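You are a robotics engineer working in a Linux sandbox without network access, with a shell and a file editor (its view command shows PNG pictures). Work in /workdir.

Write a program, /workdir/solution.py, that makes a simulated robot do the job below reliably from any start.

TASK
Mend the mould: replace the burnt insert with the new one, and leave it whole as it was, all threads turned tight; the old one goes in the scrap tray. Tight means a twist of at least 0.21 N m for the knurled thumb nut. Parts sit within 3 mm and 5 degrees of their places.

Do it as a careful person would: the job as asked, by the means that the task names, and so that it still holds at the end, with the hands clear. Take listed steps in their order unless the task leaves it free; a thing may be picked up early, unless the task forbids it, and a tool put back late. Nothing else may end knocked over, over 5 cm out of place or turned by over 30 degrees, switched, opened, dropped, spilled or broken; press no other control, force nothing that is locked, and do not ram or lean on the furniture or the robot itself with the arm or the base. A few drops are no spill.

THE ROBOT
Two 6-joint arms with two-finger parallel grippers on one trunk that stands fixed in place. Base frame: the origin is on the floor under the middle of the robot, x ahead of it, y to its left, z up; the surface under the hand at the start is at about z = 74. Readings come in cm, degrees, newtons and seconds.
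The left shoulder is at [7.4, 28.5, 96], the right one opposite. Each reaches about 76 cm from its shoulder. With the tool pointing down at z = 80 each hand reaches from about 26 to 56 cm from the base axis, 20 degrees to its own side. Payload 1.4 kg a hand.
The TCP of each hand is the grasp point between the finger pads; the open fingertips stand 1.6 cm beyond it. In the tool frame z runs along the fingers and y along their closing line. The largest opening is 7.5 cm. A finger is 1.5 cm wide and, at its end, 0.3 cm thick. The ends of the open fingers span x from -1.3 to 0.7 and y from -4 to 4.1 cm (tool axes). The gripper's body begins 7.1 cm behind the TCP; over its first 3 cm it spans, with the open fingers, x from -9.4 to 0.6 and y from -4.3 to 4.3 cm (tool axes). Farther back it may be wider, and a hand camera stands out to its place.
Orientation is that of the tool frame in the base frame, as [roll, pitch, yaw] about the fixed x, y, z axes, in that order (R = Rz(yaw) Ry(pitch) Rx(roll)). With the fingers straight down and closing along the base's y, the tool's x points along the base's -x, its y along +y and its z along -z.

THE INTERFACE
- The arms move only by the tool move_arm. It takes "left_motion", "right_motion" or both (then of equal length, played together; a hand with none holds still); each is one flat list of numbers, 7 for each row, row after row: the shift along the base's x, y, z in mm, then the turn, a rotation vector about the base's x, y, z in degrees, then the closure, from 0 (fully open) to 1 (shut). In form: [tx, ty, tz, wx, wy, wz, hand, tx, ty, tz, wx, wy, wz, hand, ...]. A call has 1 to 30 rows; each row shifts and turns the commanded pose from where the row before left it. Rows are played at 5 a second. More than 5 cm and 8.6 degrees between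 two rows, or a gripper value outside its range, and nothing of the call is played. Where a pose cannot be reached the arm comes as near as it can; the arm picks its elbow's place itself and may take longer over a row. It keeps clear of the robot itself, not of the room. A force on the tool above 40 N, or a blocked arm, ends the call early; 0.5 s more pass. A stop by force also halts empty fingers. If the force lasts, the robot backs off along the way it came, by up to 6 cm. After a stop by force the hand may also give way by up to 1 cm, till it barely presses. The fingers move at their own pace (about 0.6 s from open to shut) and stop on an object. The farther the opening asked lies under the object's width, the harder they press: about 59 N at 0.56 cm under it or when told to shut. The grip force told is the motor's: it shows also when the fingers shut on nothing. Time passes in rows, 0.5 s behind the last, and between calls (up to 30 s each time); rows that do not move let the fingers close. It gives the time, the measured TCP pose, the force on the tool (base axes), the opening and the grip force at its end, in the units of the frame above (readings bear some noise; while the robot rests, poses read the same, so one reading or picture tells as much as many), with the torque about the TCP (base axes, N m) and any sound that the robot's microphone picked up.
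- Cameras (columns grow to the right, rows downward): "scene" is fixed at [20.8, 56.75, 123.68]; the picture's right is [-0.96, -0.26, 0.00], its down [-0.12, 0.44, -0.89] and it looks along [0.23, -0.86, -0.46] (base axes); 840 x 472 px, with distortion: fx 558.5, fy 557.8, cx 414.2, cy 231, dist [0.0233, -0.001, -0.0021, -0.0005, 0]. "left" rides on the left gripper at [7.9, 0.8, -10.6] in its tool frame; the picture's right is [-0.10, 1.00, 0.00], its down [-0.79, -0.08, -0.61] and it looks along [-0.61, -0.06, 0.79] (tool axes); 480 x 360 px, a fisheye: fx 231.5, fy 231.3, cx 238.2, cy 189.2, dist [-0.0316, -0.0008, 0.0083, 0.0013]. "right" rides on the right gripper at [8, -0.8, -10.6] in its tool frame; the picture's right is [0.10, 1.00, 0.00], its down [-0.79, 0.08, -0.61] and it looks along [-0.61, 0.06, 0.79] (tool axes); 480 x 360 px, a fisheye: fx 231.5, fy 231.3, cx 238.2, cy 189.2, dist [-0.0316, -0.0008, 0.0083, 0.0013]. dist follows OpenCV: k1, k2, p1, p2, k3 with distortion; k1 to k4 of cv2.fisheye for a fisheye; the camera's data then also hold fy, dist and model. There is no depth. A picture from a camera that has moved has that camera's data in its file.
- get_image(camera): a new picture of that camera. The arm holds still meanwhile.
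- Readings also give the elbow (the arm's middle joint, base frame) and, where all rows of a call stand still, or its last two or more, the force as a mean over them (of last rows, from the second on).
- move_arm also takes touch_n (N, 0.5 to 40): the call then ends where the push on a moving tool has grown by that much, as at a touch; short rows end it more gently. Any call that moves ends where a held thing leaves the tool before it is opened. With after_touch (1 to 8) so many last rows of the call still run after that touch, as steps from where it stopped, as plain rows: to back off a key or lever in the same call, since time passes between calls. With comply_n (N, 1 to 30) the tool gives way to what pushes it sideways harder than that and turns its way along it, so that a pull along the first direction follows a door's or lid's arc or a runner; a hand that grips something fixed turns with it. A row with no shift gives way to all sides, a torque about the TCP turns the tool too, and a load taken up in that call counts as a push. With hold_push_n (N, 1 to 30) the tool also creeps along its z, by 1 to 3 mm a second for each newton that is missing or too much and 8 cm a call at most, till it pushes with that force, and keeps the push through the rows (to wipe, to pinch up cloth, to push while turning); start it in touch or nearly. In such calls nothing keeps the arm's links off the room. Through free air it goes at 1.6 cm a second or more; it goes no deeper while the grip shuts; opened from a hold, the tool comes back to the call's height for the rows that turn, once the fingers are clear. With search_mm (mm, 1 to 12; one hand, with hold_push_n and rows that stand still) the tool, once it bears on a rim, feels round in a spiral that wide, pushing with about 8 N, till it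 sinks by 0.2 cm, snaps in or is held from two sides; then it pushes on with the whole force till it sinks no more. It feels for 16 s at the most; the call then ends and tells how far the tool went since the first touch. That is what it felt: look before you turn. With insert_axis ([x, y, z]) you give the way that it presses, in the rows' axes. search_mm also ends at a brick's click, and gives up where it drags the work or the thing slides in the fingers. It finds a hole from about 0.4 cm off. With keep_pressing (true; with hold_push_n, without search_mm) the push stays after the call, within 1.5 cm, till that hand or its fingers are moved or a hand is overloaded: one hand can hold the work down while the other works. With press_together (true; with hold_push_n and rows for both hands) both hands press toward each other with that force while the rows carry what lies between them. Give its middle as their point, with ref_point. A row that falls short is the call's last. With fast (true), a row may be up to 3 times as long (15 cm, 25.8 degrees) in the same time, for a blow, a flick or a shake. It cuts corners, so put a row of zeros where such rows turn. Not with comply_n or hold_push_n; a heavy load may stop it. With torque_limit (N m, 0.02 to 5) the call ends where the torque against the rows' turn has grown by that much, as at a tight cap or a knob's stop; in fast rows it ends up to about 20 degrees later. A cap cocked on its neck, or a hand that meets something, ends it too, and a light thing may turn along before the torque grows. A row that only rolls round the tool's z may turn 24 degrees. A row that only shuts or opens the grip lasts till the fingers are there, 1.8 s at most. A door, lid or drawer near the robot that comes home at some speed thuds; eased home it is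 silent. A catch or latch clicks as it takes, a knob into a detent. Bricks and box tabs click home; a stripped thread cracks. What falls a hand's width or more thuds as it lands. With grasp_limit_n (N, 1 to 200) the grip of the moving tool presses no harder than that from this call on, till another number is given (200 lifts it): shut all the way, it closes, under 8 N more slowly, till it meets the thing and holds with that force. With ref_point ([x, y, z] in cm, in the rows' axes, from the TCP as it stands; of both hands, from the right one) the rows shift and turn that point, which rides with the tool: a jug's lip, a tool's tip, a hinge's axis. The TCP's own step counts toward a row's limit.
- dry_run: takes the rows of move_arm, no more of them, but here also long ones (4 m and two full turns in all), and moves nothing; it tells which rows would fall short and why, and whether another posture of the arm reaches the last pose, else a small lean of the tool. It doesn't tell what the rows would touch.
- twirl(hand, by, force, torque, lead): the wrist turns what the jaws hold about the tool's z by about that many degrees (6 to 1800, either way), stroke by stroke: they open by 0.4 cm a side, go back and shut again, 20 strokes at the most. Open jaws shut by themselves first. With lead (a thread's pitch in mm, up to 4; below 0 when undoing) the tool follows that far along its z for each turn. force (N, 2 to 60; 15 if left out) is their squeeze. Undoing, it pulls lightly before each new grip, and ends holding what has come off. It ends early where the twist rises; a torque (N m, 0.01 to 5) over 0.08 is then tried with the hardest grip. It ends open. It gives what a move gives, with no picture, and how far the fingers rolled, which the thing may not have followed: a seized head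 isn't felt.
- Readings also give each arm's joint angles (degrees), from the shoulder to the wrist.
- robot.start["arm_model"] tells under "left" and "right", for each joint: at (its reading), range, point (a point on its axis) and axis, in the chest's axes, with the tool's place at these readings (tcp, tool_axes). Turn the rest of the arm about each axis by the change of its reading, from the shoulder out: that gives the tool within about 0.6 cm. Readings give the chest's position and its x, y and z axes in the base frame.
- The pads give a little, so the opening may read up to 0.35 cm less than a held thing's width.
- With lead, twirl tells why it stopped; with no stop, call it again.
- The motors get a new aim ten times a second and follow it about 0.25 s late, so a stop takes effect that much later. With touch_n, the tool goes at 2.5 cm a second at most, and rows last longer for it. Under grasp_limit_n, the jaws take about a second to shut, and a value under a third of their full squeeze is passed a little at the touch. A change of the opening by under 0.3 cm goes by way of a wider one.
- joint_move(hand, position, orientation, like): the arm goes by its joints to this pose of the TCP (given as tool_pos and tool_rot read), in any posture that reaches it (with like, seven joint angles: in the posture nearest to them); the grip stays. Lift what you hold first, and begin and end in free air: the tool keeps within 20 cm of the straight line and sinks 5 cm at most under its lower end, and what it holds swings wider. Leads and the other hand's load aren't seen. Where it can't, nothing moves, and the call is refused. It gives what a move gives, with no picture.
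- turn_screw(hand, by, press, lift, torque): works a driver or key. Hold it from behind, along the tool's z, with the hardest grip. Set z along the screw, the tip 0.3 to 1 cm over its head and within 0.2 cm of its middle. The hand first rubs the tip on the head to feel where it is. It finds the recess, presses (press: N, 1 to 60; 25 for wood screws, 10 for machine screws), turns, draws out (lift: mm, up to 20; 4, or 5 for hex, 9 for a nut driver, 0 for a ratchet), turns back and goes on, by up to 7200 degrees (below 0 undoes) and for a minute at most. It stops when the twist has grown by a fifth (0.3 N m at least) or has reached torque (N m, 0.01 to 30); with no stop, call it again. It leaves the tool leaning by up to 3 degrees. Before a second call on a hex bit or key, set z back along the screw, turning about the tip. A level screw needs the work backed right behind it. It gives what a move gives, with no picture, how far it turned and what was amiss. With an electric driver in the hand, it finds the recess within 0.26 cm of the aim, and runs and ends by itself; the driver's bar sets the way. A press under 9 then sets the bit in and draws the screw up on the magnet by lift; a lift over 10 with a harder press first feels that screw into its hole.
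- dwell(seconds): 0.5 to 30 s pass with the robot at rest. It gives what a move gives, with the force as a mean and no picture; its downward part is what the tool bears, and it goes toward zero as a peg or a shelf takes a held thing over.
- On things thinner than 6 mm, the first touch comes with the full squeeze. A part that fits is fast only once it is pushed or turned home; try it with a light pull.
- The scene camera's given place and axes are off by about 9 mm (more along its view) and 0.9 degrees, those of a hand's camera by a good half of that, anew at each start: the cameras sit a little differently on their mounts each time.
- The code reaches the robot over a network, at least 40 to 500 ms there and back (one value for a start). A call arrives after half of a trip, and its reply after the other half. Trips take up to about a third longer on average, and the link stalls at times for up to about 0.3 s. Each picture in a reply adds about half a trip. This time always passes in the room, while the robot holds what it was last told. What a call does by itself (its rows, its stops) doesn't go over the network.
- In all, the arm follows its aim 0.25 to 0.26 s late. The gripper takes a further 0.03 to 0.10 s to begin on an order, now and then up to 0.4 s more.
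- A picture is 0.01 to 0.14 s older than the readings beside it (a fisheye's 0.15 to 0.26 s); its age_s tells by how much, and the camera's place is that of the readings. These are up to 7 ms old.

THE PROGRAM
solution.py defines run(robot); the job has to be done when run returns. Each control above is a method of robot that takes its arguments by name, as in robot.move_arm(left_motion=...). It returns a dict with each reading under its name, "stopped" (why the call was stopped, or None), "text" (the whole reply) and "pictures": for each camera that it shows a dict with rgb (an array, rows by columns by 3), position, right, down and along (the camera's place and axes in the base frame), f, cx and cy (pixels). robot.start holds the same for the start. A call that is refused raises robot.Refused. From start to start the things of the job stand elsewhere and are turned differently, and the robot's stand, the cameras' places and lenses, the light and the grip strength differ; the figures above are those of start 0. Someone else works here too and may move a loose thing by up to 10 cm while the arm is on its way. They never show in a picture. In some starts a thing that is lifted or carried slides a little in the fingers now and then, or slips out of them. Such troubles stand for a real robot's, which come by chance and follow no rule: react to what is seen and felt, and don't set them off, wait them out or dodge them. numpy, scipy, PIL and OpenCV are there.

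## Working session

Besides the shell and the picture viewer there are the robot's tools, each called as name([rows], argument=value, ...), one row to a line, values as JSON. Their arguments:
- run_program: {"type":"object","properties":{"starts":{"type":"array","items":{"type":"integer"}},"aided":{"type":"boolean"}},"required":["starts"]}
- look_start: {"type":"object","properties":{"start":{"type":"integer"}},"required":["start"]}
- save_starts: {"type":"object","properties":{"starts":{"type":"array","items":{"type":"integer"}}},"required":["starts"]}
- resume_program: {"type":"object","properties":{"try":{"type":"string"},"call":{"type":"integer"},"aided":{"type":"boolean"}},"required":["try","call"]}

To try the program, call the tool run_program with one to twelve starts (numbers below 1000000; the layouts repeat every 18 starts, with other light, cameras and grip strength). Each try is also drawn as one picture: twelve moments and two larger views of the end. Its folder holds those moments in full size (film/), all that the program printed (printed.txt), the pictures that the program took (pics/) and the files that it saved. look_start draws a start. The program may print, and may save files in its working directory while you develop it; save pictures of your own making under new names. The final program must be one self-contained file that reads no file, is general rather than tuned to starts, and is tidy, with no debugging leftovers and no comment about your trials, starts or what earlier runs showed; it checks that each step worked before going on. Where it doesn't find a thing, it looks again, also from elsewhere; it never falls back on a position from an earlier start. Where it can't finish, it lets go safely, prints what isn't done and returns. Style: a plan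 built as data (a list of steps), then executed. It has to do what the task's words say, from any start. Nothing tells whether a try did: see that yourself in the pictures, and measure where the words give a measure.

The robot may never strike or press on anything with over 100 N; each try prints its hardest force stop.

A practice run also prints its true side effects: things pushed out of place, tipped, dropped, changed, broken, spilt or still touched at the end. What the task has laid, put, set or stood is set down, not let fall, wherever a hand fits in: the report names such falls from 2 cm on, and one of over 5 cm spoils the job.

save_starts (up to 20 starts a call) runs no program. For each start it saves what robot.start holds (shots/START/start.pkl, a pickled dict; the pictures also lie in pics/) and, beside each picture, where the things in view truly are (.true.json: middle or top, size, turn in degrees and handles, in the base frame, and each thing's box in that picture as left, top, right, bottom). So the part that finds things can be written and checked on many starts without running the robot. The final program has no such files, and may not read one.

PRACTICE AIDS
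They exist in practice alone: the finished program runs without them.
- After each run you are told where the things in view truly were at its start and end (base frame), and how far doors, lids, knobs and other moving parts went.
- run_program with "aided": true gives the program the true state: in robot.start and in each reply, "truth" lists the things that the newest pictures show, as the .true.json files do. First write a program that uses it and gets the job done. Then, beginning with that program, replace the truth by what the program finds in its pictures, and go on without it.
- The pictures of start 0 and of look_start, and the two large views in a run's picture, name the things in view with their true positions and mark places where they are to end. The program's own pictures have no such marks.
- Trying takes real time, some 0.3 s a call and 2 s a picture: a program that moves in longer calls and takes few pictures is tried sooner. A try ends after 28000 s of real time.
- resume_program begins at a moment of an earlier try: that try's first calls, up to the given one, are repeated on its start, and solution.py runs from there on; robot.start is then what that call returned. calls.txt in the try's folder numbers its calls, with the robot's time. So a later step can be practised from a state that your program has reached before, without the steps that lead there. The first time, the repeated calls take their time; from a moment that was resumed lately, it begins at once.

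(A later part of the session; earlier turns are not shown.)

```bash
cd /workdir/dev; cat src/50_scene.py
```

```text
# ---------------------------------------------------------------- what is known of the bench

# How freely a fit may shift and turn a thing that is supposed to lie in some way.
ON_TABLE, NEAR_TABLE = (1, 1, 0.08, 0.3, 0.3, 8), (1, 1, 0.3, 0.8, 0.8, 8)
IN_PLACE, LYING, ASKEW = (0.06, 0.06, 0.5, 1.5, 1.5, 1.5), (1, 1, 0.15, 2, 2, 10), (1, 1, 1, 10, 10, 10)
DULL = ("steel", "soot")
FAIR, PLAIN = 0.7, 0.85  # the grades of a find that counts, and of one that leaves no doubt


class Thing:
    """A part. pose is where it is believed to be, and grade, from 0 to 1, how well that is vouched
    for. home is its place in the mould's axes, and fitted tells that it sits in or on that."""

    def __init__(self, name, shape, colour, home=None):
        self.name, self.shape, self.colour, self.home = name, shape, colour, home
        self.pose, self.grade, self.fitted = None, 0.0, False

    @property
    def found(self):
        return self.grade > 0

    def note(self, frame, fitted=False, grade=1.0):
        self.pose, self.fitted, self.grade = frame, fitted, grade

    def doubt(self):
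        self.note(self.pose, grade=0.0)

    def pieces(self):
        return apply(self.pose, self.shape.pieces)


class Heights:
    """A height map of the bench, for keeping the hand and its load clear of things."""

    CELL, CORNER, SIZE = 0.25, np.array([5.0, -80.0]), (360, 580)
    FLOOR = np.dstack([*(np.indices(SIZE) * CELL + CORNER[:, None, None]), np.full(SIZE, TABLE_Z)])

    def __init__(self, things, unseen, margin, least=0.0):
        """Where no table was seen, something may stand that is the taller the wider it is."""
        depth = cv2.distanceTransform(unseen.astype(np.uint8), cv2.DIST_L2, 3) * self.CELL
        tops = TABLE_Z + np.maximum(np.minimum(3.5 + 1.8 * depth, 27) * unseen, least).astype(np.float32)
        pieces = [piece for thing in things for piece in thing.pieces()]
        drawn = np.zeros(self.SIZE, np.float32)
        for piece in sorted(pieces, key=lambda piece: piece[:, 2].max()):
            cv2.fillConvexPoly(drawn, self.outline(piece), float(piece[:, 2].max()))
        disc = cv2.getStructuringElement(cv2.MORPH_ELLIPSE, (2 * round(margin / self.CELL) + 1,) * 2)
        self.tops = cv2.dilate(np.maximum(tops, drawn), disc)

    @classmethod
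    def cells(cls, points):
        cells = np.clip(np.round((points[..., :2] - cls.CORNER) / cls.CELL), 0, np.array(cls.SIZE) - 1).astype(int)
        return cells[..., 0], cells[..., 1]

    @classmethod
    def outline(cls, points):
        return cv2.convexHull(np.stack(cls.cells(points)[::-1], -1).astype(np.int32))

    def headroom(self, points):
        return (points[..., 2] - self.tops[self.cells(points)]).min(-1)

    def elbowroom(self, points):
        """The least level distance from points to anything that stands on the table."""
        bare = (self.tops < TABLE_Z + 0.2).astype(np.uint8)
        return cv2.distanceTransform(bare, cv2.DIST_L2, 3)[self.cells(points)].min(-1) * self.CELL


class Scene:
    """The things of the job, and the part of the table that was seen to be bare."""

    def __init__(self):
        self.mould, self.stand = Thing("mould", MOULD, "steel"), Thing("robot's stand", STAND, None)
        self.stand.pose = shift(z=TABLE_Z)
        self.bar = Thing("clamp bar", BAR, "blue", shift(z=BAR_Z))
        self.nuts = [Thing(f"{name} nut", NUT, "brass", shift(0, end * STUD_Y, NUT_Z))
                     for name, end in (("right", -1), ("left", 1))]
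        self.inserts = [Thing("insert", INSERT, "steel", pocket) for pocket in POCKETS]
        self.burnt, self.spare = Thing("burnt insert", BURNT, "soot"), Thing("new insert", INSERT, "steel")
        self.tray = Thing("scrap tray", TRAY, "red")
        self.bare = np.zeros(Heights.SIZE, bool)

    def everything(self):
        return [self.mould, self.bar, *self.nuts, *self.inserts, self.burnt, self.spare, self.tray]

    def things(self, but=()):
        return [thing for thing in self.everything() if thing.found and thing not in but]

    def named(self, name):
        return next(thing for thing in self.everything() if thing.name == name)

    def home(self, thing):
        return self.mould.pose @ thing.home

    def put_home(self, thing, rise=0.0):
        thing.note(self.home(thing) @ shift(z=rise), True)

    def at_home(self, thing):
        points = thing.shape.points
        return thing.fitted and (apply(thing.pose, points) - apply(self.home(thing), points))[:, 2].max() < 0.45

    def ground(self, thing):
        """The height of the table, or of the tray's floor, under a thing."""
        if thing is not self.tray and self.tray.found:
            return TABLE_Z + 0.4 * (np.abs(apply(inverse(self.tray.pose), thing.pose[:3, 3])[:2]).max() < 6)
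        return TABLE_Z

    def stands(self, thing):
        """Whether a thing stands upright on the table or in the tray."""
        return lean(thing.pose) < 4 and thing.pose[2, 3] < self.ground(thing) + 0.7

    def near_mould(self, place):
        return (np.abs(apply(inverse(self.mould.pose), place)[:2]) < (12, 19)).all()

    def heights(self, but, margin, least=0.0):
        things = [thing for thing in self.everything() if thing.pose is not None and thing not in but]
        return Heights([self.stand, *things], ~self.bare, margin, least)

    def set_mould(self, frame):
        self.mould.note(frame)
        for thing in (self.bar, *self.nuts, *self.inserts):
            self.put_home(thing)

    def mould_edges(self, view):
        """The visible edges of the mould and all that is fitted to it, in the mould's axes."""
        parts = [thing for thing in self.things() if thing.fitted or thing is self.mould]
        return np.vstack([moved(inverse(self.mould.pose) @ part.pose,
                                part.shape.visible(part.pose, view.eye[:3, 3], self.things([part]))) for part in parts])

    def find_mould(self, view):
        """The mould as this view shows it, found by its blue bar, or None."""
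        best = Fit(None)
        for at in self.patches(view, view.colours["blue"], BAR_Z + 1.5, 15, 400):
            points = view.on_level(at, TABLE_Z + BAR_Z + 1.5)
            self.set_mould(shift(*points[:, :2].mean(0), TABLE_Z) @ spin(direction(points) - 90))
            edges, (x, y, z, yaw) = self.mould_edges(view), grid(span(2, 0.5), span(9, 0.5), span(2, 1), span(4, 2)).T
            for _, start in best_poses(view, edges[::3], self.mould.pose @ shift(x, y, z) @ spin(yaw), 2.0, 6):
                fit = fit_edges([(view, lambda _: edges)], start, start, [3] * 3 + [5] * 3, (7, 5, 4, 3, 2, 1.5))
                best = max(best, fit, key=lambda fit: fit.merit)
        for thing in self.things():
            thing.note(None, grade=0.0)
        return best if best.share > 0.7 and best.count > 120 else None

    def sight_mould(self, view):
        """The known mould as this view shows it, or None."""
        edges, frame, best = self.mould_edges(view), self.mould.pose, Fit(None)
        for swing, step in ((1.5, 0.5), (7.5, 0.75)):
            steps = grid([0], [0], span(swing / 6, 1), span(swing, step), span(swing, step), span(swing * 0.7, 2))
            poses = view.eye @ nudged(np.eye(4), steps) @ inverse(view.eye) @ frame
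            for _, start in best_poses(view, edges[::2], poses, 1.5, 2 if swing < 2 else 4):
                fit = fit_edges([(view, lambda _: edges)], start, frame, [2] * 3 + [4] * 3)
                best = max(best, fit, key=lambda fit: fit.merit)
            if best.share > 0.72:
                break
        return best if best.share > 0.62 and best.count > 70 else None

    def spot_burnt(self, view):
        """Tell the burnt insert from the sound ones by its dark top. False if that is not clear."""
        tops = [view.pixels(apply(insert.pose, grid(span(1.3, 0.26) - 0.5, span(1.3, 0.26), [4])))
                for insert in self.inserts]
        light = np.array([np.median(view.lookup(view.rgb, at)[view.shows(at)].mean(1))
                          if view.shows(at).mean() > 0.5 else np.nan for at in tops])
        if np.isfinite(light).sum() < 3 or np.nanmin(light) > 0.5 * np.sort(light)[1]:
            return False
        self.burnt.home = self.spare.home = self.inserts.pop(np.nanargmin(light)).home
        self.put_home(self.burnt)
        return True

    def covered(self, view, but=(), margin=2):
        return view.cover([piece for thing in self.things(but) for piece in thing.pieces()], margin)

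    def map_table(self, view, held):
        """Note where this view shows that nothing unknown stands."""
        known = (view.colours["table"] | self.covered(view, [held], 4)) & view.free
        if held:
            known &= ~view.cover(held.pieces(), 3)
        steep = norm(Heights.FLOOR[..., :2] - view.eye[:2, 3]) < 1.5 * (view.eye[2, 3] - TABLE_Z)
        self.bare |= widened(view.lookup(known, view.pixels(Heights.FLOOR)) & steep, -2)

    @staticmethod
    def footprint(thing, frame, margin):
        outline = Heights.outline(apply(frame, thing.shape.points))
        return widened(cv2.fillConvexPoly(np.zeros(Heights.SIZE, np.uint8), outline, 1), margin)

    def shun(self, thing, frame):
        """Note that the table is not bare where the thing would stand at frame."""
        self.bare &= ~self.footprint(thing, frame, 4)

    def vacant(self, view, thing, frame):
        """Whether the table looks bare where the thing would stand at frame."""
        at = view.pixels(Heights.FLOOR[self.footprint(thing, frame, 2)])
        seen = view.shows(at) & ~view.lookup(self.covered(view, margin=5), at)
        return (seen & ~view.lookup(view.colours["table"], at)).sum() * Heights.CELL ** 2 < 1.5

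    @staticmethod
    def patches(view, mask, height, least, most):
        """The pixels of each patch of a mask that covers least to most cm2 at a height over the bench."""
        count, labels = cv2.connectedComponents((widened(widened(mask, -1), 2) & view.free).astype(np.uint8))
        found = []
        for label in np.flatnonzero(np.bincount(labels.ravel())[1:] > 25) + 1:
            at = np.argwhere(labels == label)[:, ::-1]
            points = view.on_level(at, TABLE_Z + height)
            area = cv2.contourArea(cv2.convexHull(points[:, :2].astype(np.float32)))
            x, y = points[:, :2].mean(0)
            if least < area < most and 17 < x < 75 and abs(y) < 70:
                found.append(at)
        return found

    def colour_share(self, view, thing, frame):
        """The share of the thing's colour in its outline at frame, or None if that is mostly hidden."""
        points = apply(frame, thing.shape.filling)
        at = view.pixels(points)
        shown = view.shows(at) & ~hidden(points, view.eye[:3, 3], self.things([thing]))
        return view.lookup(view.colours[thing.colour], at[shown]).mean() if shown.mean() > 0.2 else None

    def likeness(self, view, thing, frame, taken):
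        """How well a thing at frame fills a patch of its colour, from 0 to 1. taken are the pixels
        that other things account for."""
        outline = view.cover(apply(frame, thing.shape.pieces))
        round_about = widened(outline, 6) & ~widened(outline, 2) & view.free & ~taken
        alike = ~(view.colours["table"] | view.colours["red"]) if thing.colour in DULL else view.colours[thing.colour]
        spill = (alike & round_about).sum() / (round_about.sum() + 30)
        return (self.colour_share(view, thing, frame) or 0) * (1 - spill)

    @staticmethod
    def likely_poses(view, thing, frames, reach, keep):
        """The best supported poses within a level reach (across and along) of any of the frames."""
        slides, ranked = np.c_[grid(*[span(far, far / 5) for far in np.broadcast_to(reach, 2)]), np.zeros(121)], []
        for frame in frames:
            edges = thing.shape.visible(frame, view.eye[:3, 3])
            poses = shift(*apply(spin(heading(frame)), slides).T) @ frame
            for support, start in best_poses(view, edges[::1 + len(edges) // 70], poses, 1.5, 1):
                at = view.pixels(apply(start, thing.shape.filling))
                inside = view.lookup(view.colours[thing.colour] | ~view.free, at).mean()
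                ranked.append((support * inside, start))
        return [start for _, start in sorted(ranked, key=lambda entry: -entry[0])[:keep]]

    def best_fit(self, view, thing, starts, sigma, taken):
        """The best fit of a thing from several starts, with its grade from 0 to 1."""
        others, best = self.things([thing]), (0.0, None)
        for start in starts:
            edges = thing.shape.visible(start, view.eye[:3, 3], others)
            fit = fit_edges([(view, lambda _: edges)], start, start, sigma)
            if fit.share * fit.count / (fit.count + 3) > max(best[0] ** 2, 0.4):
                grade = np.sqrt(fit.share * fit.count / (fit.count + 3) * self.likeness(view, thing, fit.pose, taken))
                best = max(best, (grade, fit.pose), key=lambda entry: entry[0])
        return best

    def rises(self, view, thing):
        """The likeliest poses of a part in or on its place in the mould."""
        home = self.home(thing)
        edges = thing.shape.visible(home, view.eye[:3, 3], self.things([thing]))
        poses = shift(z=np.arange(-0.2, 2.2, 0.05)) @ home
        return [home] + [frame for _, frame in best_poses(view, edges, poses, 1.2, 3)]

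    def guesses(self, view, thing, taken, thorough):
        """Ways a thing may lie, in rounds with the likeliest first. Each guess is some poses to
        start from and their leeway."""
        shape, level = thing.shape, ON_TABLE if view.sure else NEAR_TABLE
        if thorough and thing.pose is not None:
            yaws = spin(np.zeros(1) if shape is NUT else span(8, 4))
            if self.stands(thing):
                frames = shift(*thing.pose[:2, 3], self.ground(thing)) @ spin(heading(thing.pose)) @ yaws
                yield [(self.likely_poses(view, thing, frames, 1.2, 3), level)]
            elif thing.found and not thing.fitted:
                yield [(self.likely_poses(view, thing, thing.pose @ yaws, 1.2, 3), ASKEW)]
        if thorough and view.sure and thing.home is not None and not any(
                other.fitted and other.home is thing.home for other in self.things([thing])):
            yield [(self.rises(view, thing), IN_PLACE)]
        size, reach = shape.extent[0] * shape.extent[1], 0.5 + 0.2 * shape.extent[:2]
        patches = self.patches(view, view.colours[thing.colour] & ~taken, shape.middle[2], 0.4 * size, 6 * size)
        patches = [view.on_level(at, TABLE_Z + shape.middle[2]) for at in patches]
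        yield [(self.likely_poses(view, thing, self.placings(view, shape, patch), reach, 6), level)
               for patch in patches]
        if thorough and shape is not TRAY:
            yield [(self.likely_poses(view, thing, self.placings(view, shape, patch, shape.falls), reach, 8),
                    ASKEW if self.near_mould(patch.mean(0)) else LYING) for patch in patches]

    def placings(self, view, shape, patch, falls=None):
        """Poses of a shape whose middle shows amid a patch of points: upright on the table, or else
        fallen in some ways, also on top of the mould."""
        yaws = np.arange(0, 90, 4) if shape is TRAY else np.arange(0, 360, 15)
        if shape is BAR:
            yaws = direction(patch) - 90 + np.array([-3, 0, 3])
        turns, levels = spin(yaws[:1] if shape is NUT else yaws), [0]
        if falls is not None:
            turns = np.vstack([turns, combined(spin(yaws), falls)])
            levels = (0, 2, 4, 6) if self.near_mould(patch.mean(0)) and shape in (NUT, BAR) else [0]
        frames = np.vstack([shape.grounded(turns, TABLE_Z + level) for level in levels])
        middles = apply(frames, shape.middle)
        seen = view.on_level(view.pixels(patch.mean(0, keepdims=True)), middles[:, 2])
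        return shift(*(seen - middles).T) @ frames

    def accounted(self, view, thing):
        """The pixels in which another thing could be mistaken for this one."""
        others = [other for other in self.things([thing, self.tray]) if thing.colour in DULL or other.colour == thing.colour]
        pieces = [piece for other in others for piece in other.pieces()]
        if thing.colour == "brass":
            pieces += list(apply(self.mould.pose, HOSE_NIPPLES))
        return view.cover(pieces, 2)

    def measure_rise(self, view, thing):
        """How far above its home in the mould the view shows a part, or None."""
        grade, frame = self.best_fit(view, thing, self.rises(view, thing), IN_PLACE, self.accounted(view, thing))
        return gap(self.home(thing), frame)[2] if grade > FAIR else None

    def unlikeliness(self, view, thing, frame):
        """How much speaks against a thing being at frame: it is partly out of view, sunk into the
        table, far from its last place, or where something else stood before."""
        points = apply(frame, thing.shape.filling)
        against = 0.4 * max(0.8 - view.shows(view.pixels(points)).mean(), 0) + max(TABLE_Z - 0.3 - points[:, 2].min(), 0)
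        way = 0 if thing.pose is None else norm(frame[:3, 3] - thing.pose[:3, 3])
        return against + min(0.003 * way, 0.1) + 0.15 * (way > 4) * (1 - self.bare[Heights.cells(points)].mean())

    def locate(self, view, thing, thorough=True, least=FAIR):
        """Find a thing in a view; unless thorough, only if it stands plainly on the table.
        True if it is seen with more than the least grade."""
        taken, best = self.accounted(view, thing), (least, None, None)
        for guesses in self.guesses(view, thing, taken, thorough):
            for starts, leeway in guesses:
                grade, frame = self.best_fit(view, thing, starts, leeway, taken)
                if grade:
                    grade -= self.unlikeliness(view, thing, frame) + 0.03 * (leeway in (LYING, ASKEW))
                    best = max(best, (grade, frame, leeway), key=lambda entry: entry[0])
            if best[0] > PLAIN:
                break
        grade, frame, leeway = best
        if frame is not None:
            thing.note(frame, leeway is IN_PLACE, grade)
        return frame is not None

    def keep_track(self, view, held):
        """Doubt the loose things whose places look empty, and look out for those not plainly seen."""
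        for thing in (self.tray, self.spare, self.bar, self.burnt, *self.nuts):
            if thing is held or thing.fitted or thing is self.burnt and thing.home is None:
                continue
            if thing.found and view.sure and norm(thing.pose[:3, 3] - view.eye[:3, 3]) < 35:
                share = self.colour_share(view, thing, thing.pose)
                if share is not None and share < 0.1:
                    thing.doubt()
            if thing.grade < PLAIN:
                self.locate(view, thing, False, max(thing.grade, FAIR + 0.05))

    @staticmethod
    def measure_hold(view, arm):
        """See how the load lies between the fingers, where it can only slide down and swing about
        the pinch. True if seen."""
        shape, eye, pinch = arm.load.shape, view.eye, arm.tool @ inverse(PINCH)
        frame = shift(*pinch[:3, 3]) @ spin(heading(pinch))
        lying = inverse(frame) @ arm.tool @ arm.grasp
        view.eye = inverse(frame) @ arm.tool @ arm.mount
        sights = [(view, lambda change: moved(lying, shape.visible(change @ lying, view.eye[:3, 3])))]
        drop, swing = grid(np.arange(-0.3, 1.25, 0.1), span(15, 1.5)).T
        still = np.eye(4)
        starts = best_poses(view, sights[0][1](still), shift(z=-drop) @ turn(1, swing), 1.2, 2)
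        free = max((fit_edges(sights, start, still, (0.08, 0.15, 0.5, 1.0, 6, 1.0), (3, 2, 1.5))
                    for start in [still] + [start for _, start in starts]), key=lambda fit: fit.merit)
        firm = fit_edges(sights, still, still, (0.06, 0.15, 0.06, 1.0, 0.3, 1.0), (2, 1.5))
        view.eye = eye
        if max(free.share, firm.share) < 0.55:
            return False
        change = gap(still, free.pose)
        slid = free.merit > firm.merit and (change[2] < -0.22 or abs(change[4]) > 14 / shape.extent.max())
        arm.hold = inverse(arm.tool) @ frame @ (free if slid else firm).pose @ lying
        if slid:
            arm.grasp, arm.slid = arm.hold, True
        return True
```

```bash
cd /workdir/dev; cat src/60_moves.py
```

```text
# ---------------------------------------------------------------- handling

Leg = namedtuple("Leg", "cost arm source grip goal")
NO_LEG = Leg(np.inf, None, None, None, None)
HOVER, PLAY, SQUEEZE, PRESS = 3.2, 1.5, 0.8, 0.75


def aloft(tool, height):
    """The shift that draws a tool up between whatever lies beside its open fingers."""
    up = np.array([0, 0, 1]) - tool[2, 1] * tool[:3, 1]
    return shift(*np.multiply.outer(up / norm(up), height))


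class Worker:
    """Looks at the bench, and moves things on it with either arm."""

    def __init__(self, robot):
        self.link = Link(robot)
        self.arms = [Arm(self.link, side) for side in ("right", "left")]
        self.scene = Scene()

    # ---- moving the arms

    def travel(self, arm, goal):
        """Go to a pose on a way that keeps the hand and its load above everything."""
        start = arm.tool
        yaws = [arm.chain.bearing(frame) + arm.chain.roll(frame) for frame in (start, goal)]
        first, last = (spin(-yaw)[:3, :3] @ frame[:3, :3] for yaw, frame in zip(yaws, (start, goal)))
        tilting, way = rotvec(last @ first.T), goal[:3, 3] - start[:3, 3]
        count = int(max(norm(way), (abs(yaws[1] - yaws[0]) + norm(tilting)) / 2.5, 1))
        steps = np.arange(count + 1)
        share = steps[:, None] / count
        path = shift(*(start[:3, 3] + share * way).T) @ spin(yaws[0] + share[:, 0] * (yaws[1] - yaws[0]))
        path = path @ pose(axes=rot(share * tilting) @ first)
        if self.scene.bare.any():
            room = self.scene.heights([arm.load], 1.5, 1.5 if arm.load else 3.5).headroom(apply(path, arm.outline))
            needed = np.minimum(path[:, 2, 3] - room + 1.6, TABLE_Z + 22)
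            ramps = needed - 0.8 * np.maximum(np.abs(steps[:, None] - steps) - 2, 0)
            path[:, 2, 3] = np.maximum(path[:, 2, 3], ramps.max(1))
        arm.move(arm.aims([*path[:-1:2 if arm.load else 3], path[-1], goal]), 2.6 if arm.load else 4.0)

    def rest(self, arm):
        goal = shift(27, 34 * arm.outward, TABLE_Z + 24) @ hand_down()
        if norm(gap(arm.tool, goal)[:3]) > 4:
            self.travel(arm, goal)

    def make_way(self, arm):
        for other in self.arms:
            if other is not arm:
                self.rest(other)

    # ---- looking

    def look(self, arm, touching=False):
        """Take a picture and learn from it: the arm's true pose, the table, loose things, and how
        its load is held unless that is touching something."""
        scene, view = self.scene, arm.view()
        if arm.load:
            view.hold_seen = not touching and scene.measure_hold(view, arm)
            arm.load.pose = arm.tool @ arm.hold
        fit = scene.sight_mould(view) if scene.mould.found else scene.find_mould(view)
        view.sure = fit is not None
        if fit:
            if not scene.mould.found:
                levelling = pose(axes=(spin(heading(fit.pose)) @ inverse(fit.pose))[:3, :3])
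                x, y, _ = arm.tool[:3, 3] + apply(levelling, fit.pose[:3, 3] - arm.tool[:3, 3])
                scene.set_mould(shift(x, y, TABLE_Z) @ spin(heading(fit.pose)))
            tool = scene.mould.pose @ inverse(fit.pose) @ arm.tool
            lever = np.eye(6)
            lever[:3, 3:] = np.cross(np.eye(3), tool[:3, 3] - scene.mould.pose[:3, 3]).T * RAD
            arm.misreading.learn(arm.joints, gap(arm.reading, tool), 4 * lever @ fit.spread @ lever.T)
            view.eye = arm.tool @ arm.mount
            if arm.load:
                arm.load.pose = arm.tool @ arm.hold
            if scene.burnt.home is None:
                scene.spot_burnt(view)
        if arm.misreading.seen:
            scene.keep_track(view, arm.load)
            scene.map_table(view, arm.load)
        return view

    def look_from(self, arm, goal):
        self.make_way(arm)
        if arm.opening < FULL_OPENING:
            arm.move([FULL_OPENING])
        self.travel(arm, goal)
        return self.look(arm)

    def outlooks(self):
        """Poses from which the hands see the whole bench."""
        spots = ((44, 12, 20, 8), (34, 8, 15, -5), (28, 30, 0, -12), (42, 44, 0, 0), (52, 28, 0, 15))
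        return [(arm, shift(x, y * arm.outward, TABLE_Z + 22) @ hand_down(-yaw * arm.outward, tilt))
                for arm in self.arms for x, y, yaw, tilt in spots]

    def viewpoint(self, thing, back, height, aside):
        """A hand and its pose for looking at a thing from nearby, or None."""
        place, options = shift(*thing.pose[:2, 3], TABLE_Z + height), []
        for arm, tilt in itertools.product(self.arms, (12, 25)):
            goal = place @ spin(arm.chain.bearing(place) + aside) @ shift(-back) @ hand_down(0, tilt)
            room = self.scene.heights([], 1.0).headroom(apply(goal, hand_points(FULL_OPENING)))
            goal = shift(z=max(2.0 - room, 0)) @ goal
            cost = arm.strain(goal[None])[0] + 0.4 * (tilt + norm(gap(arm.tool, goal)[:3]))
            if cost < np.inf and room > -8:
                options.append((cost, arm, goal))
        return min(options, key=lambda option: option[0])[1:] if options else None

    def inspect(self, thing):
        """Look at where a thing is believed to be from some sides, till it is seen well enough."""
        if thing.grade < PLAIN:
            thing.doubt()
        for count, spot in enumerate(((4, 13, 0), (1, 15, 50), (1, 15, -50), (10, 17, 0))):
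            if thing.pose is None or thing.grade >= PLAIN - 0.03 * count:
                return
            viewpoint = self.viewpoint(thing, *spot)
            if viewpoint:
                view = self.look_from(*viewpoint)
                if thing.grade < PLAIN:
                    self.scene.locate(view, thing, least=max(thing.grade, FAIR))

    def find(self, thing):
        """Make sure where a thing is: look round its last place, then all over the bench."""
        self.inspect(thing)
        for arm, goal in self.outlooks():
            if not thing.found:
                view = self.look_from(arm, goal)
                if thing.found or self.scene.locate(view, thing):
                    self.inspect(thing)
        if not thing.found:
            raise Trouble(f"the {thing.name} is nowhere to be seen")

    # ---- choosing hands, grips and places

    def effort(self, arm, thing, frames, grips):
        """How awkward each grip is with the thing at each frame; infinite where it cannot be done."""
        tools = combined(frames, grips)
        effort, free = np.full(len(tools), np.inf), np.flatnonzero(lean(tools) > 125)
        points, heights = hand_points(thing.shape.width(grips[0]) + PLAY), self.scene.heights([thing], 0.25)
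        free = free[heights.headroom(apply(tools[free], points)) > 0.1]
        if len(free):
            strain = np.maximum(arm.strain(tools[free]), 0.6 * arm.strain(shift(z=HOVER + 1) @ tools[free]))
            tilt, roll = np.degrees(np.arcsin(tools[free, 2, :2])).T
            effort[free] = strain + 0.15 * np.abs(tilt + 8) + 0.2 * np.abs(roll)
        return effort.reshape(-1, len(grips))

    def parking(self, thing, near, turns, count=40):
        """Bare places on the table for a thing in some turns, with the cost of each: roomy and near
        is best, and nuts keep out of the bar's way."""
        places = shift(*grid(np.arange(26, 60, 2), np.arange(-50, 41, 2)).T)
        frames = combined(places, thing.shape.grounded(turns))
        room = self.scene.heights([thing], 0).elbowroom(apply(frames, thing.shape.points))
        cost = 0.25 * norm(frames[:, :2, 3] - near[:2, 3]) + 2.5 * np.maximum(4.5 - room, 0)
        if thing.shape is NUT:
            cost += 8 * (np.abs(apply(inverse(self.scene.mould.pose), frames[:, :3, 3])[:, 1]) < 20)
        order = [i for i in np.argsort(cost) if room[i] > 1.2][:count * len(turns)]
        return frames[order], cost[order]

    def best_leg(self, thing, arms, grips, goals, costs):
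        """The easiest way for one of the arms to take a thing to one of the goals with one grip."""
        best, sources = NO_LEG, thing.pose @ thing.shape.alike
        for arm in arms if len(goals) else ():
            taking = self.effort(arm, thing, sources, grips) + 0.02 * np.abs(heading(thing.shape.alike))[:, None]
            usable = np.flatnonzero(np.isfinite(taking).any(0))
            if len(usable):
                total = taking.min(0)[usable] + self.effort(arm, thing, goals, grips[usable]) + np.c_[costs]
                goal, grip = np.unravel_index(total.argmin(), total.shape)
                if total[goal, grip] < best.cost:
                    source = sources[taking[:, usable[grip]].argmin()]
                    best = Leg(total[goal, grip], arm, source, grips[usable[grip]], goals[goal])
        return best

    def route(self, thing, goals, costs, arms, grips):
        """The next leg that takes a thing to one of the goals, and whether it gets there: it may
        end on the table instead, where another hand or grip can go on."""
        direct, relay = self.best_leg(thing, arms, grips, goals, costs), NO_LEG
        if direct.cost > 22:
            stops, effort = self.parking(thing, (thing.pose + goals[0]) / 2, spin(np.arange(0, 360, 30)), 60)
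            onward = [self.effort(arm, thing, stops, grips) + self.effort(arm, thing, goals, grips).min(0)
                      for arm in arms]
            relay = self.best_leg(thing, self.arms, thing.shape.grips, stops, effort + np.min(onward, (0, 2)) + 10)
        if min(direct.cost, relay.cost) == np.inf:
            thing.doubt()
            raise Trouble(f"no hand can move the {thing.name} from where it is")
        return (direct, True) if direct.cost <= relay.cost else (relay, False)

    def righting(self, thing):
        """The leg that takes a thing to the table, as near to upright as one grip can get it."""
        shape, yaws = thing.shape, spin(heading(thing.pose) + np.arange(0, 360, 20))
        choices = [[shape.grips]] * bool(lean(thing.pose) < 4) + [shape.odd_grips]
        for stage, stacks in itertools.product(shape.stages, choices):
            frames, costs = self.parking(thing, thing.pose, combined(yaws, stage), 25 // len(stage))
            costs += 0.03 * norm(gap(thing.pose, frames)[:, 3:])
            leg = min((self.best_leg(thing, self.arms, grips, frames, costs) for grips in stacks), key=lambda leg: leg.cost)
            if leg.cost < np.inf:
                return leg
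        thing.doubt()
        raise Trouble(f"no hand can take the {thing.name} from where it lies")

    # ---- taking

    def approach(self, arm, thing, grip):
        """Bring the open fingers round a thing, looking at it from just above first."""
        self.make_way(arm)
        arm.move([thing.shape.width(grip) + PLAY])
        planned, up = thing.pose, aloft(thing.pose @ grip, np.linspace(HOVER, 0, 9))
        self.travel(arm, up[0] @ planned @ grip)
        for attempt in range(5):
            if attempt:
                arm.settle(up[0] @ thing.pose @ grip)
            view = self.look(arm)
            if not thing.fitted:
                self.check_place(view, thing, planned)
            miss = gap(arm.tool, up[0] @ thing.pose @ grip)
            allowed = 1 if thing.fitted or self.scene.stands(thing) else 3
            if attempt and norm(miss[:2]) < 0.18 * allowed and norm(miss[3:]) < allowed:
                break
        down = arm.aims(up @ thing.pose @ grip)
        arm.move([*down, *arm.circling(down[-1], 0.25, 8)], 0.6)
        if norm(gap(arm.tool, thing.pose @ grip)[:3]) > 0.6:
            thing.doubt()
            raise Trouble(f"the fingers met something on the way down to the {thing.name}")

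    def check_place(self, view, thing, planned):
        """See that a loose thing is still about at the planned pose, and note its exact one."""
        if not self.scene.locate(view, thing):
            thing.doubt()
            raise Trouble(f"the {thing.name} is not where it was")
        alike = thing.pose @ (spin(np.arange(360)) if thing.shape is NUT else thing.shape.alike)
        changes = gap(planned, alike)
        nearest = norm(changes[:, 3:]).argmin()
        thing.pose = alike[nearest]
        if norm(changes[nearest, :3]) > 2.5 or norm(changes[nearest, 3:]) > 15:
            raise Trouble(f"the {thing.name} lies otherwise than it was seen before")

    def clasp(self, arm, thing, grip, squeeze=SQUEEZE):
        width = thing.shape.width(grip)
        arm.move([width - squeeze])
        if abs(arm.width + 0.05 - width) > 0.33:
            thing.doubt()
            raise Trouble(f"the fingers did not close on the {thing.name}")

    def lift(self, arm, thing, grip, height):
        """Draw the clasped thing straight up. False, and back down, if it stays where it is."""
        start, level = arm.aim, arm.reading[2, 3]
        arm.carry(thing, grip)
        up = arm.aims(shift(z=np.linspace(0, height, 7)) @ thing.pose @ grip)
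        arm.move([*arm.circling(up, 0.15, 6), *arm.circling(up[-1], 0.2, 4)], 0.8)
        if arm.reading[2, 3] - level < 0.4 * height:
            arm.move([start], 0.8)
            arm.carry(None)
            return False
        thing.note(arm.tool @ arm.hold)
        self.look(arm)
        return True

    def take(self, thing, leg):
        thing.pose = leg.source
        self.approach(leg.arm, thing, leg.grip)
        self.clasp(leg.arm, thing, leg.grip)
        if not self.lift(leg.arm, thing, leg.grip, 3.6 if thing.fitted else 2.8):
            thing.doubt()
            raise Trouble(f"the {thing.name} does not come up")

    def stand_up(self, thing):
        """See to it that a thing stands upright on the table."""
        for _ in range(4):
            self.find(thing)
            if self.scene.stands(thing):
                return
            leg = self.righting(thing)
            self.take(thing, leg)
            self.set_down(leg.arm, leg.goal)
        raise Trouble(f"the {thing.name} does not stay upright")

    def fetch(self, thing, goals, costs, arms, grips):
        """Get a thing into a hand that can take it to one of the goals. Gives that leg."""
        for _ in range(4):
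            self.find(thing)
            if not thing.fitted:
                self.stand_up(thing)
            leg, direct = self.route(thing, goals, costs, arms, grips)
            self.take(thing, leg)
            if direct:
                return leg
            self.set_down(leg.arm, leg.goal)
        raise Trouble(f"the {thing.name} cannot be brought within reach")

    # ---- putting

    def lower(self, arm, goal, level):
        """Lower the load till it bears, which it should do level cm above its pose goal.
        Tells how high it stays."""
        height = arm.height_over(goal)
        for _ in range(8):
            level = min(level, height) - 0.55
            aims = arm.aims(shift(z=np.linspace(height, level, 7)) @ goal @ inverse(arm.hold), 0.15)
            arm.move(arm.circling(aims, 0.2, 6), 0.8)
            height = arm.height_over(goal)
            if height > level + 0.28:
                return height
            level = max(height - 0.6, 0)
        raise Trouble(f"nothing bears the {arm.load.name}")

    def wiggle(self, arm, goal, radius):
        """Press the load on where it bears, circling, and follow it down if it sinks."""
        height = arm.height_over(goal)
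        aim = arm.aims(shift(z=height) @ goal @ inverse(arm.hold), PRESS)
        arm.move(arm.circling(aim, radius, int(30 * radius), 6), 0.8)
        if 0.2 < arm.height_over(goal) < height - 0.25:
            self.lower(arm, goal, arm.height_over(goal) - 0.3)

    def open_up(self, arm, opening):
        """Stop pressing, open the fingers and draw them out."""
        arm.carry(None)
        arm.move([arm.reading, opening, arm.shifted(arm.reading, aloft(arm.tool, HOVER))], 1.0)

    def let_go(self, arm):
        """Release the load, which has then to be seen anew."""
        arm.load.note(arm.tool @ arm.hold, grade=0.0)
        self.open_up(arm, arm.load_width + PLAY)

    def set_down(self, arm, goal):
        """Put the load down on the table or in the tray, by touch."""
        thing, on_table = arm.load, apply(goal, arm.load.shape.points)[:, 2].min() < TABLE_Z + 0.1
        self.travel(arm, shift(z=3.5) @ goal @ inverse(arm.hold))
        view = self.look(arm)
        if on_table and not self.scene.vacant(view, thing, goal):
            self.scene.shun(thing, goal)
            raise Trouble(f"the place for the {thing.name} is taken")
        arm.move(arm.aims(shift(z=np.array([3, 2, 1])) @ goal @ inverse(arm.hold), 0.15), 0.8)
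        if self.lower(arm, goal, 0) > 1.0:
            self.scene.shun(thing, goal)
            raise Trouble(f"something is in the way under the {thing.name}")
        self.let_go(arm)
        view = self.look(arm)
        if thing.grade < PLAIN:
            self.scene.locate(view, thing)

    def hover(self, arm, goal):
        """Hold the load at a pose, checked with the camera."""
        for _ in range(4):
            arm.settle(goal @ inverse(arm.hold))
            view = self.look(arm)
            miss = gap(arm.load.pose, goal)
            if norm(miss[:2]) < 0.13 and abs(miss[2]) < 0.25 and norm(miss[3:]) < 0.8:
                break
        if not (view.sure and view.hold_seen):
            raise Trouble(f"the {arm.load.name} cannot be seen well enough in the fingers")

    def work_in(self, arm, goal, depth):
        """Wiggle the load for as long as it gets on. True once it is less than depth above goal."""
        lowest, stalls = arm.height_over(goal), 0
        while stalls < 3:
            self.wiggle(arm, goal, (0.45, 0.7, 0.55)[stalls])
            self.look(arm, touching=True)
            height = arm.height_over(goal)
            if height < depth:
                return True
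            lowest, stalls = (height, 0) if height < lowest - 0.2 else (lowest, stalls + 1)
        return False

    def seat(self, arm, goal, entry):
        """Work the load into its place; entry is how much higher it stays if it misses that.
        Each miss corrects the aim, and later tries feel round about."""
        thing, correction, depth = arm.load, np.zeros(2), 0.1 + 0.16 * entry
        self.travel(arm, shift(z=entry + 1.8) @ goal @ inverse(arm.hold))
        self.look(arm)
        for aside in [(0, 0)] * 2 + list(circle((0, 0, 0), 0.18, 4)[:, :2]):
            if thing.shape is NUT and arm.slid:
                raise Trouble(f"the {thing.name} has slid in the fingers")
            target = shift(*aside) @ goal
            self.hover(arm, shift(z=entry + 0.55) @ target)
            self.lower(arm, shift(*correction) @ target, entry)
            self.look(arm, touching=True)
            miss = gap(thing.pose, target)
            if -miss[2] < depth and norm(miss[:2]) < 0.25 + 0.1 * entry or self.work_in(arm, target, depth):
                if norm(gap(thing.pose, goal)[:2]) < 0.25 + 0.3 * entry:
                    return
            correction = np.clip(correction + 0.6 * miss[:2], -0.4, 0.4)
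            arm.move(arm.aims(shift(z=entry + 0.9) @ target @ inverse(arm.hold)), 0.6)
        raise Trouble(f"the {thing.name} does not go into its place")

    def park(self, arm):
        """Stand the load on a bare place nearby."""
        thing, now = arm.load, arm.tool @ arm.hold
        for stage, count in itertools.product([*thing.shape.stages, pose(axes=now[:3, :3])[None]], (30, 300)):
            frames, costs = self.parking(thing, now, combined(spin(np.arange(0, 360, 15)), stage), count // len(stage))
            costs += self.effort(arm, thing, frames, inverse(arm.hold)[None])[:, 0] + 0.02 * norm(gap(now, frames)[:, 3:])
            if np.isfinite(costs).any():
                return self.set_down(arm, frames[costs.argmin()])
        raise Trouble(f"there is no room for the {thing.name}")

    # ---- after a trouble

    def recover(self):
        """Get both hands free and clear, and set down what they hold."""
        for arm in self.arms:
            if arm.load and arm.load.fitted:
                arm.play(arm.aims(arm.load.pose @ inverse(arm.hold)), 0.6)
                self.let_go(arm)
            room = self.scene.heights([arm.load], 1.0).headroom(apply(arm.tool, arm.outline))
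            if room < 1.5 and arm.load:
                arm.move([arm.shifted(arm.aim, shift(z=HOVER))], 0.8)
            elif room < 1.5:
                self.open_up(arm, arm.width + 1.0 if arm.opening < arm.width - 0.2 else arm.opening)
            arm.regain()
            if arm.load:
                self.park(arm)

    def abandon(self):
        """As a last resort, lower each load right where it is till it bears, and let go."""
        for arm in self.arms:
            if arm.load:
                height = apply(arm.tool @ arm.hold, arm.load.shape.points)[:, 2].min() - TABLE_Z
                arm.play([arm.shifted(arm.aim, shift(z=-height - 0.5))], 0.5, touch_n=10)
                self.let_go(arm)
```

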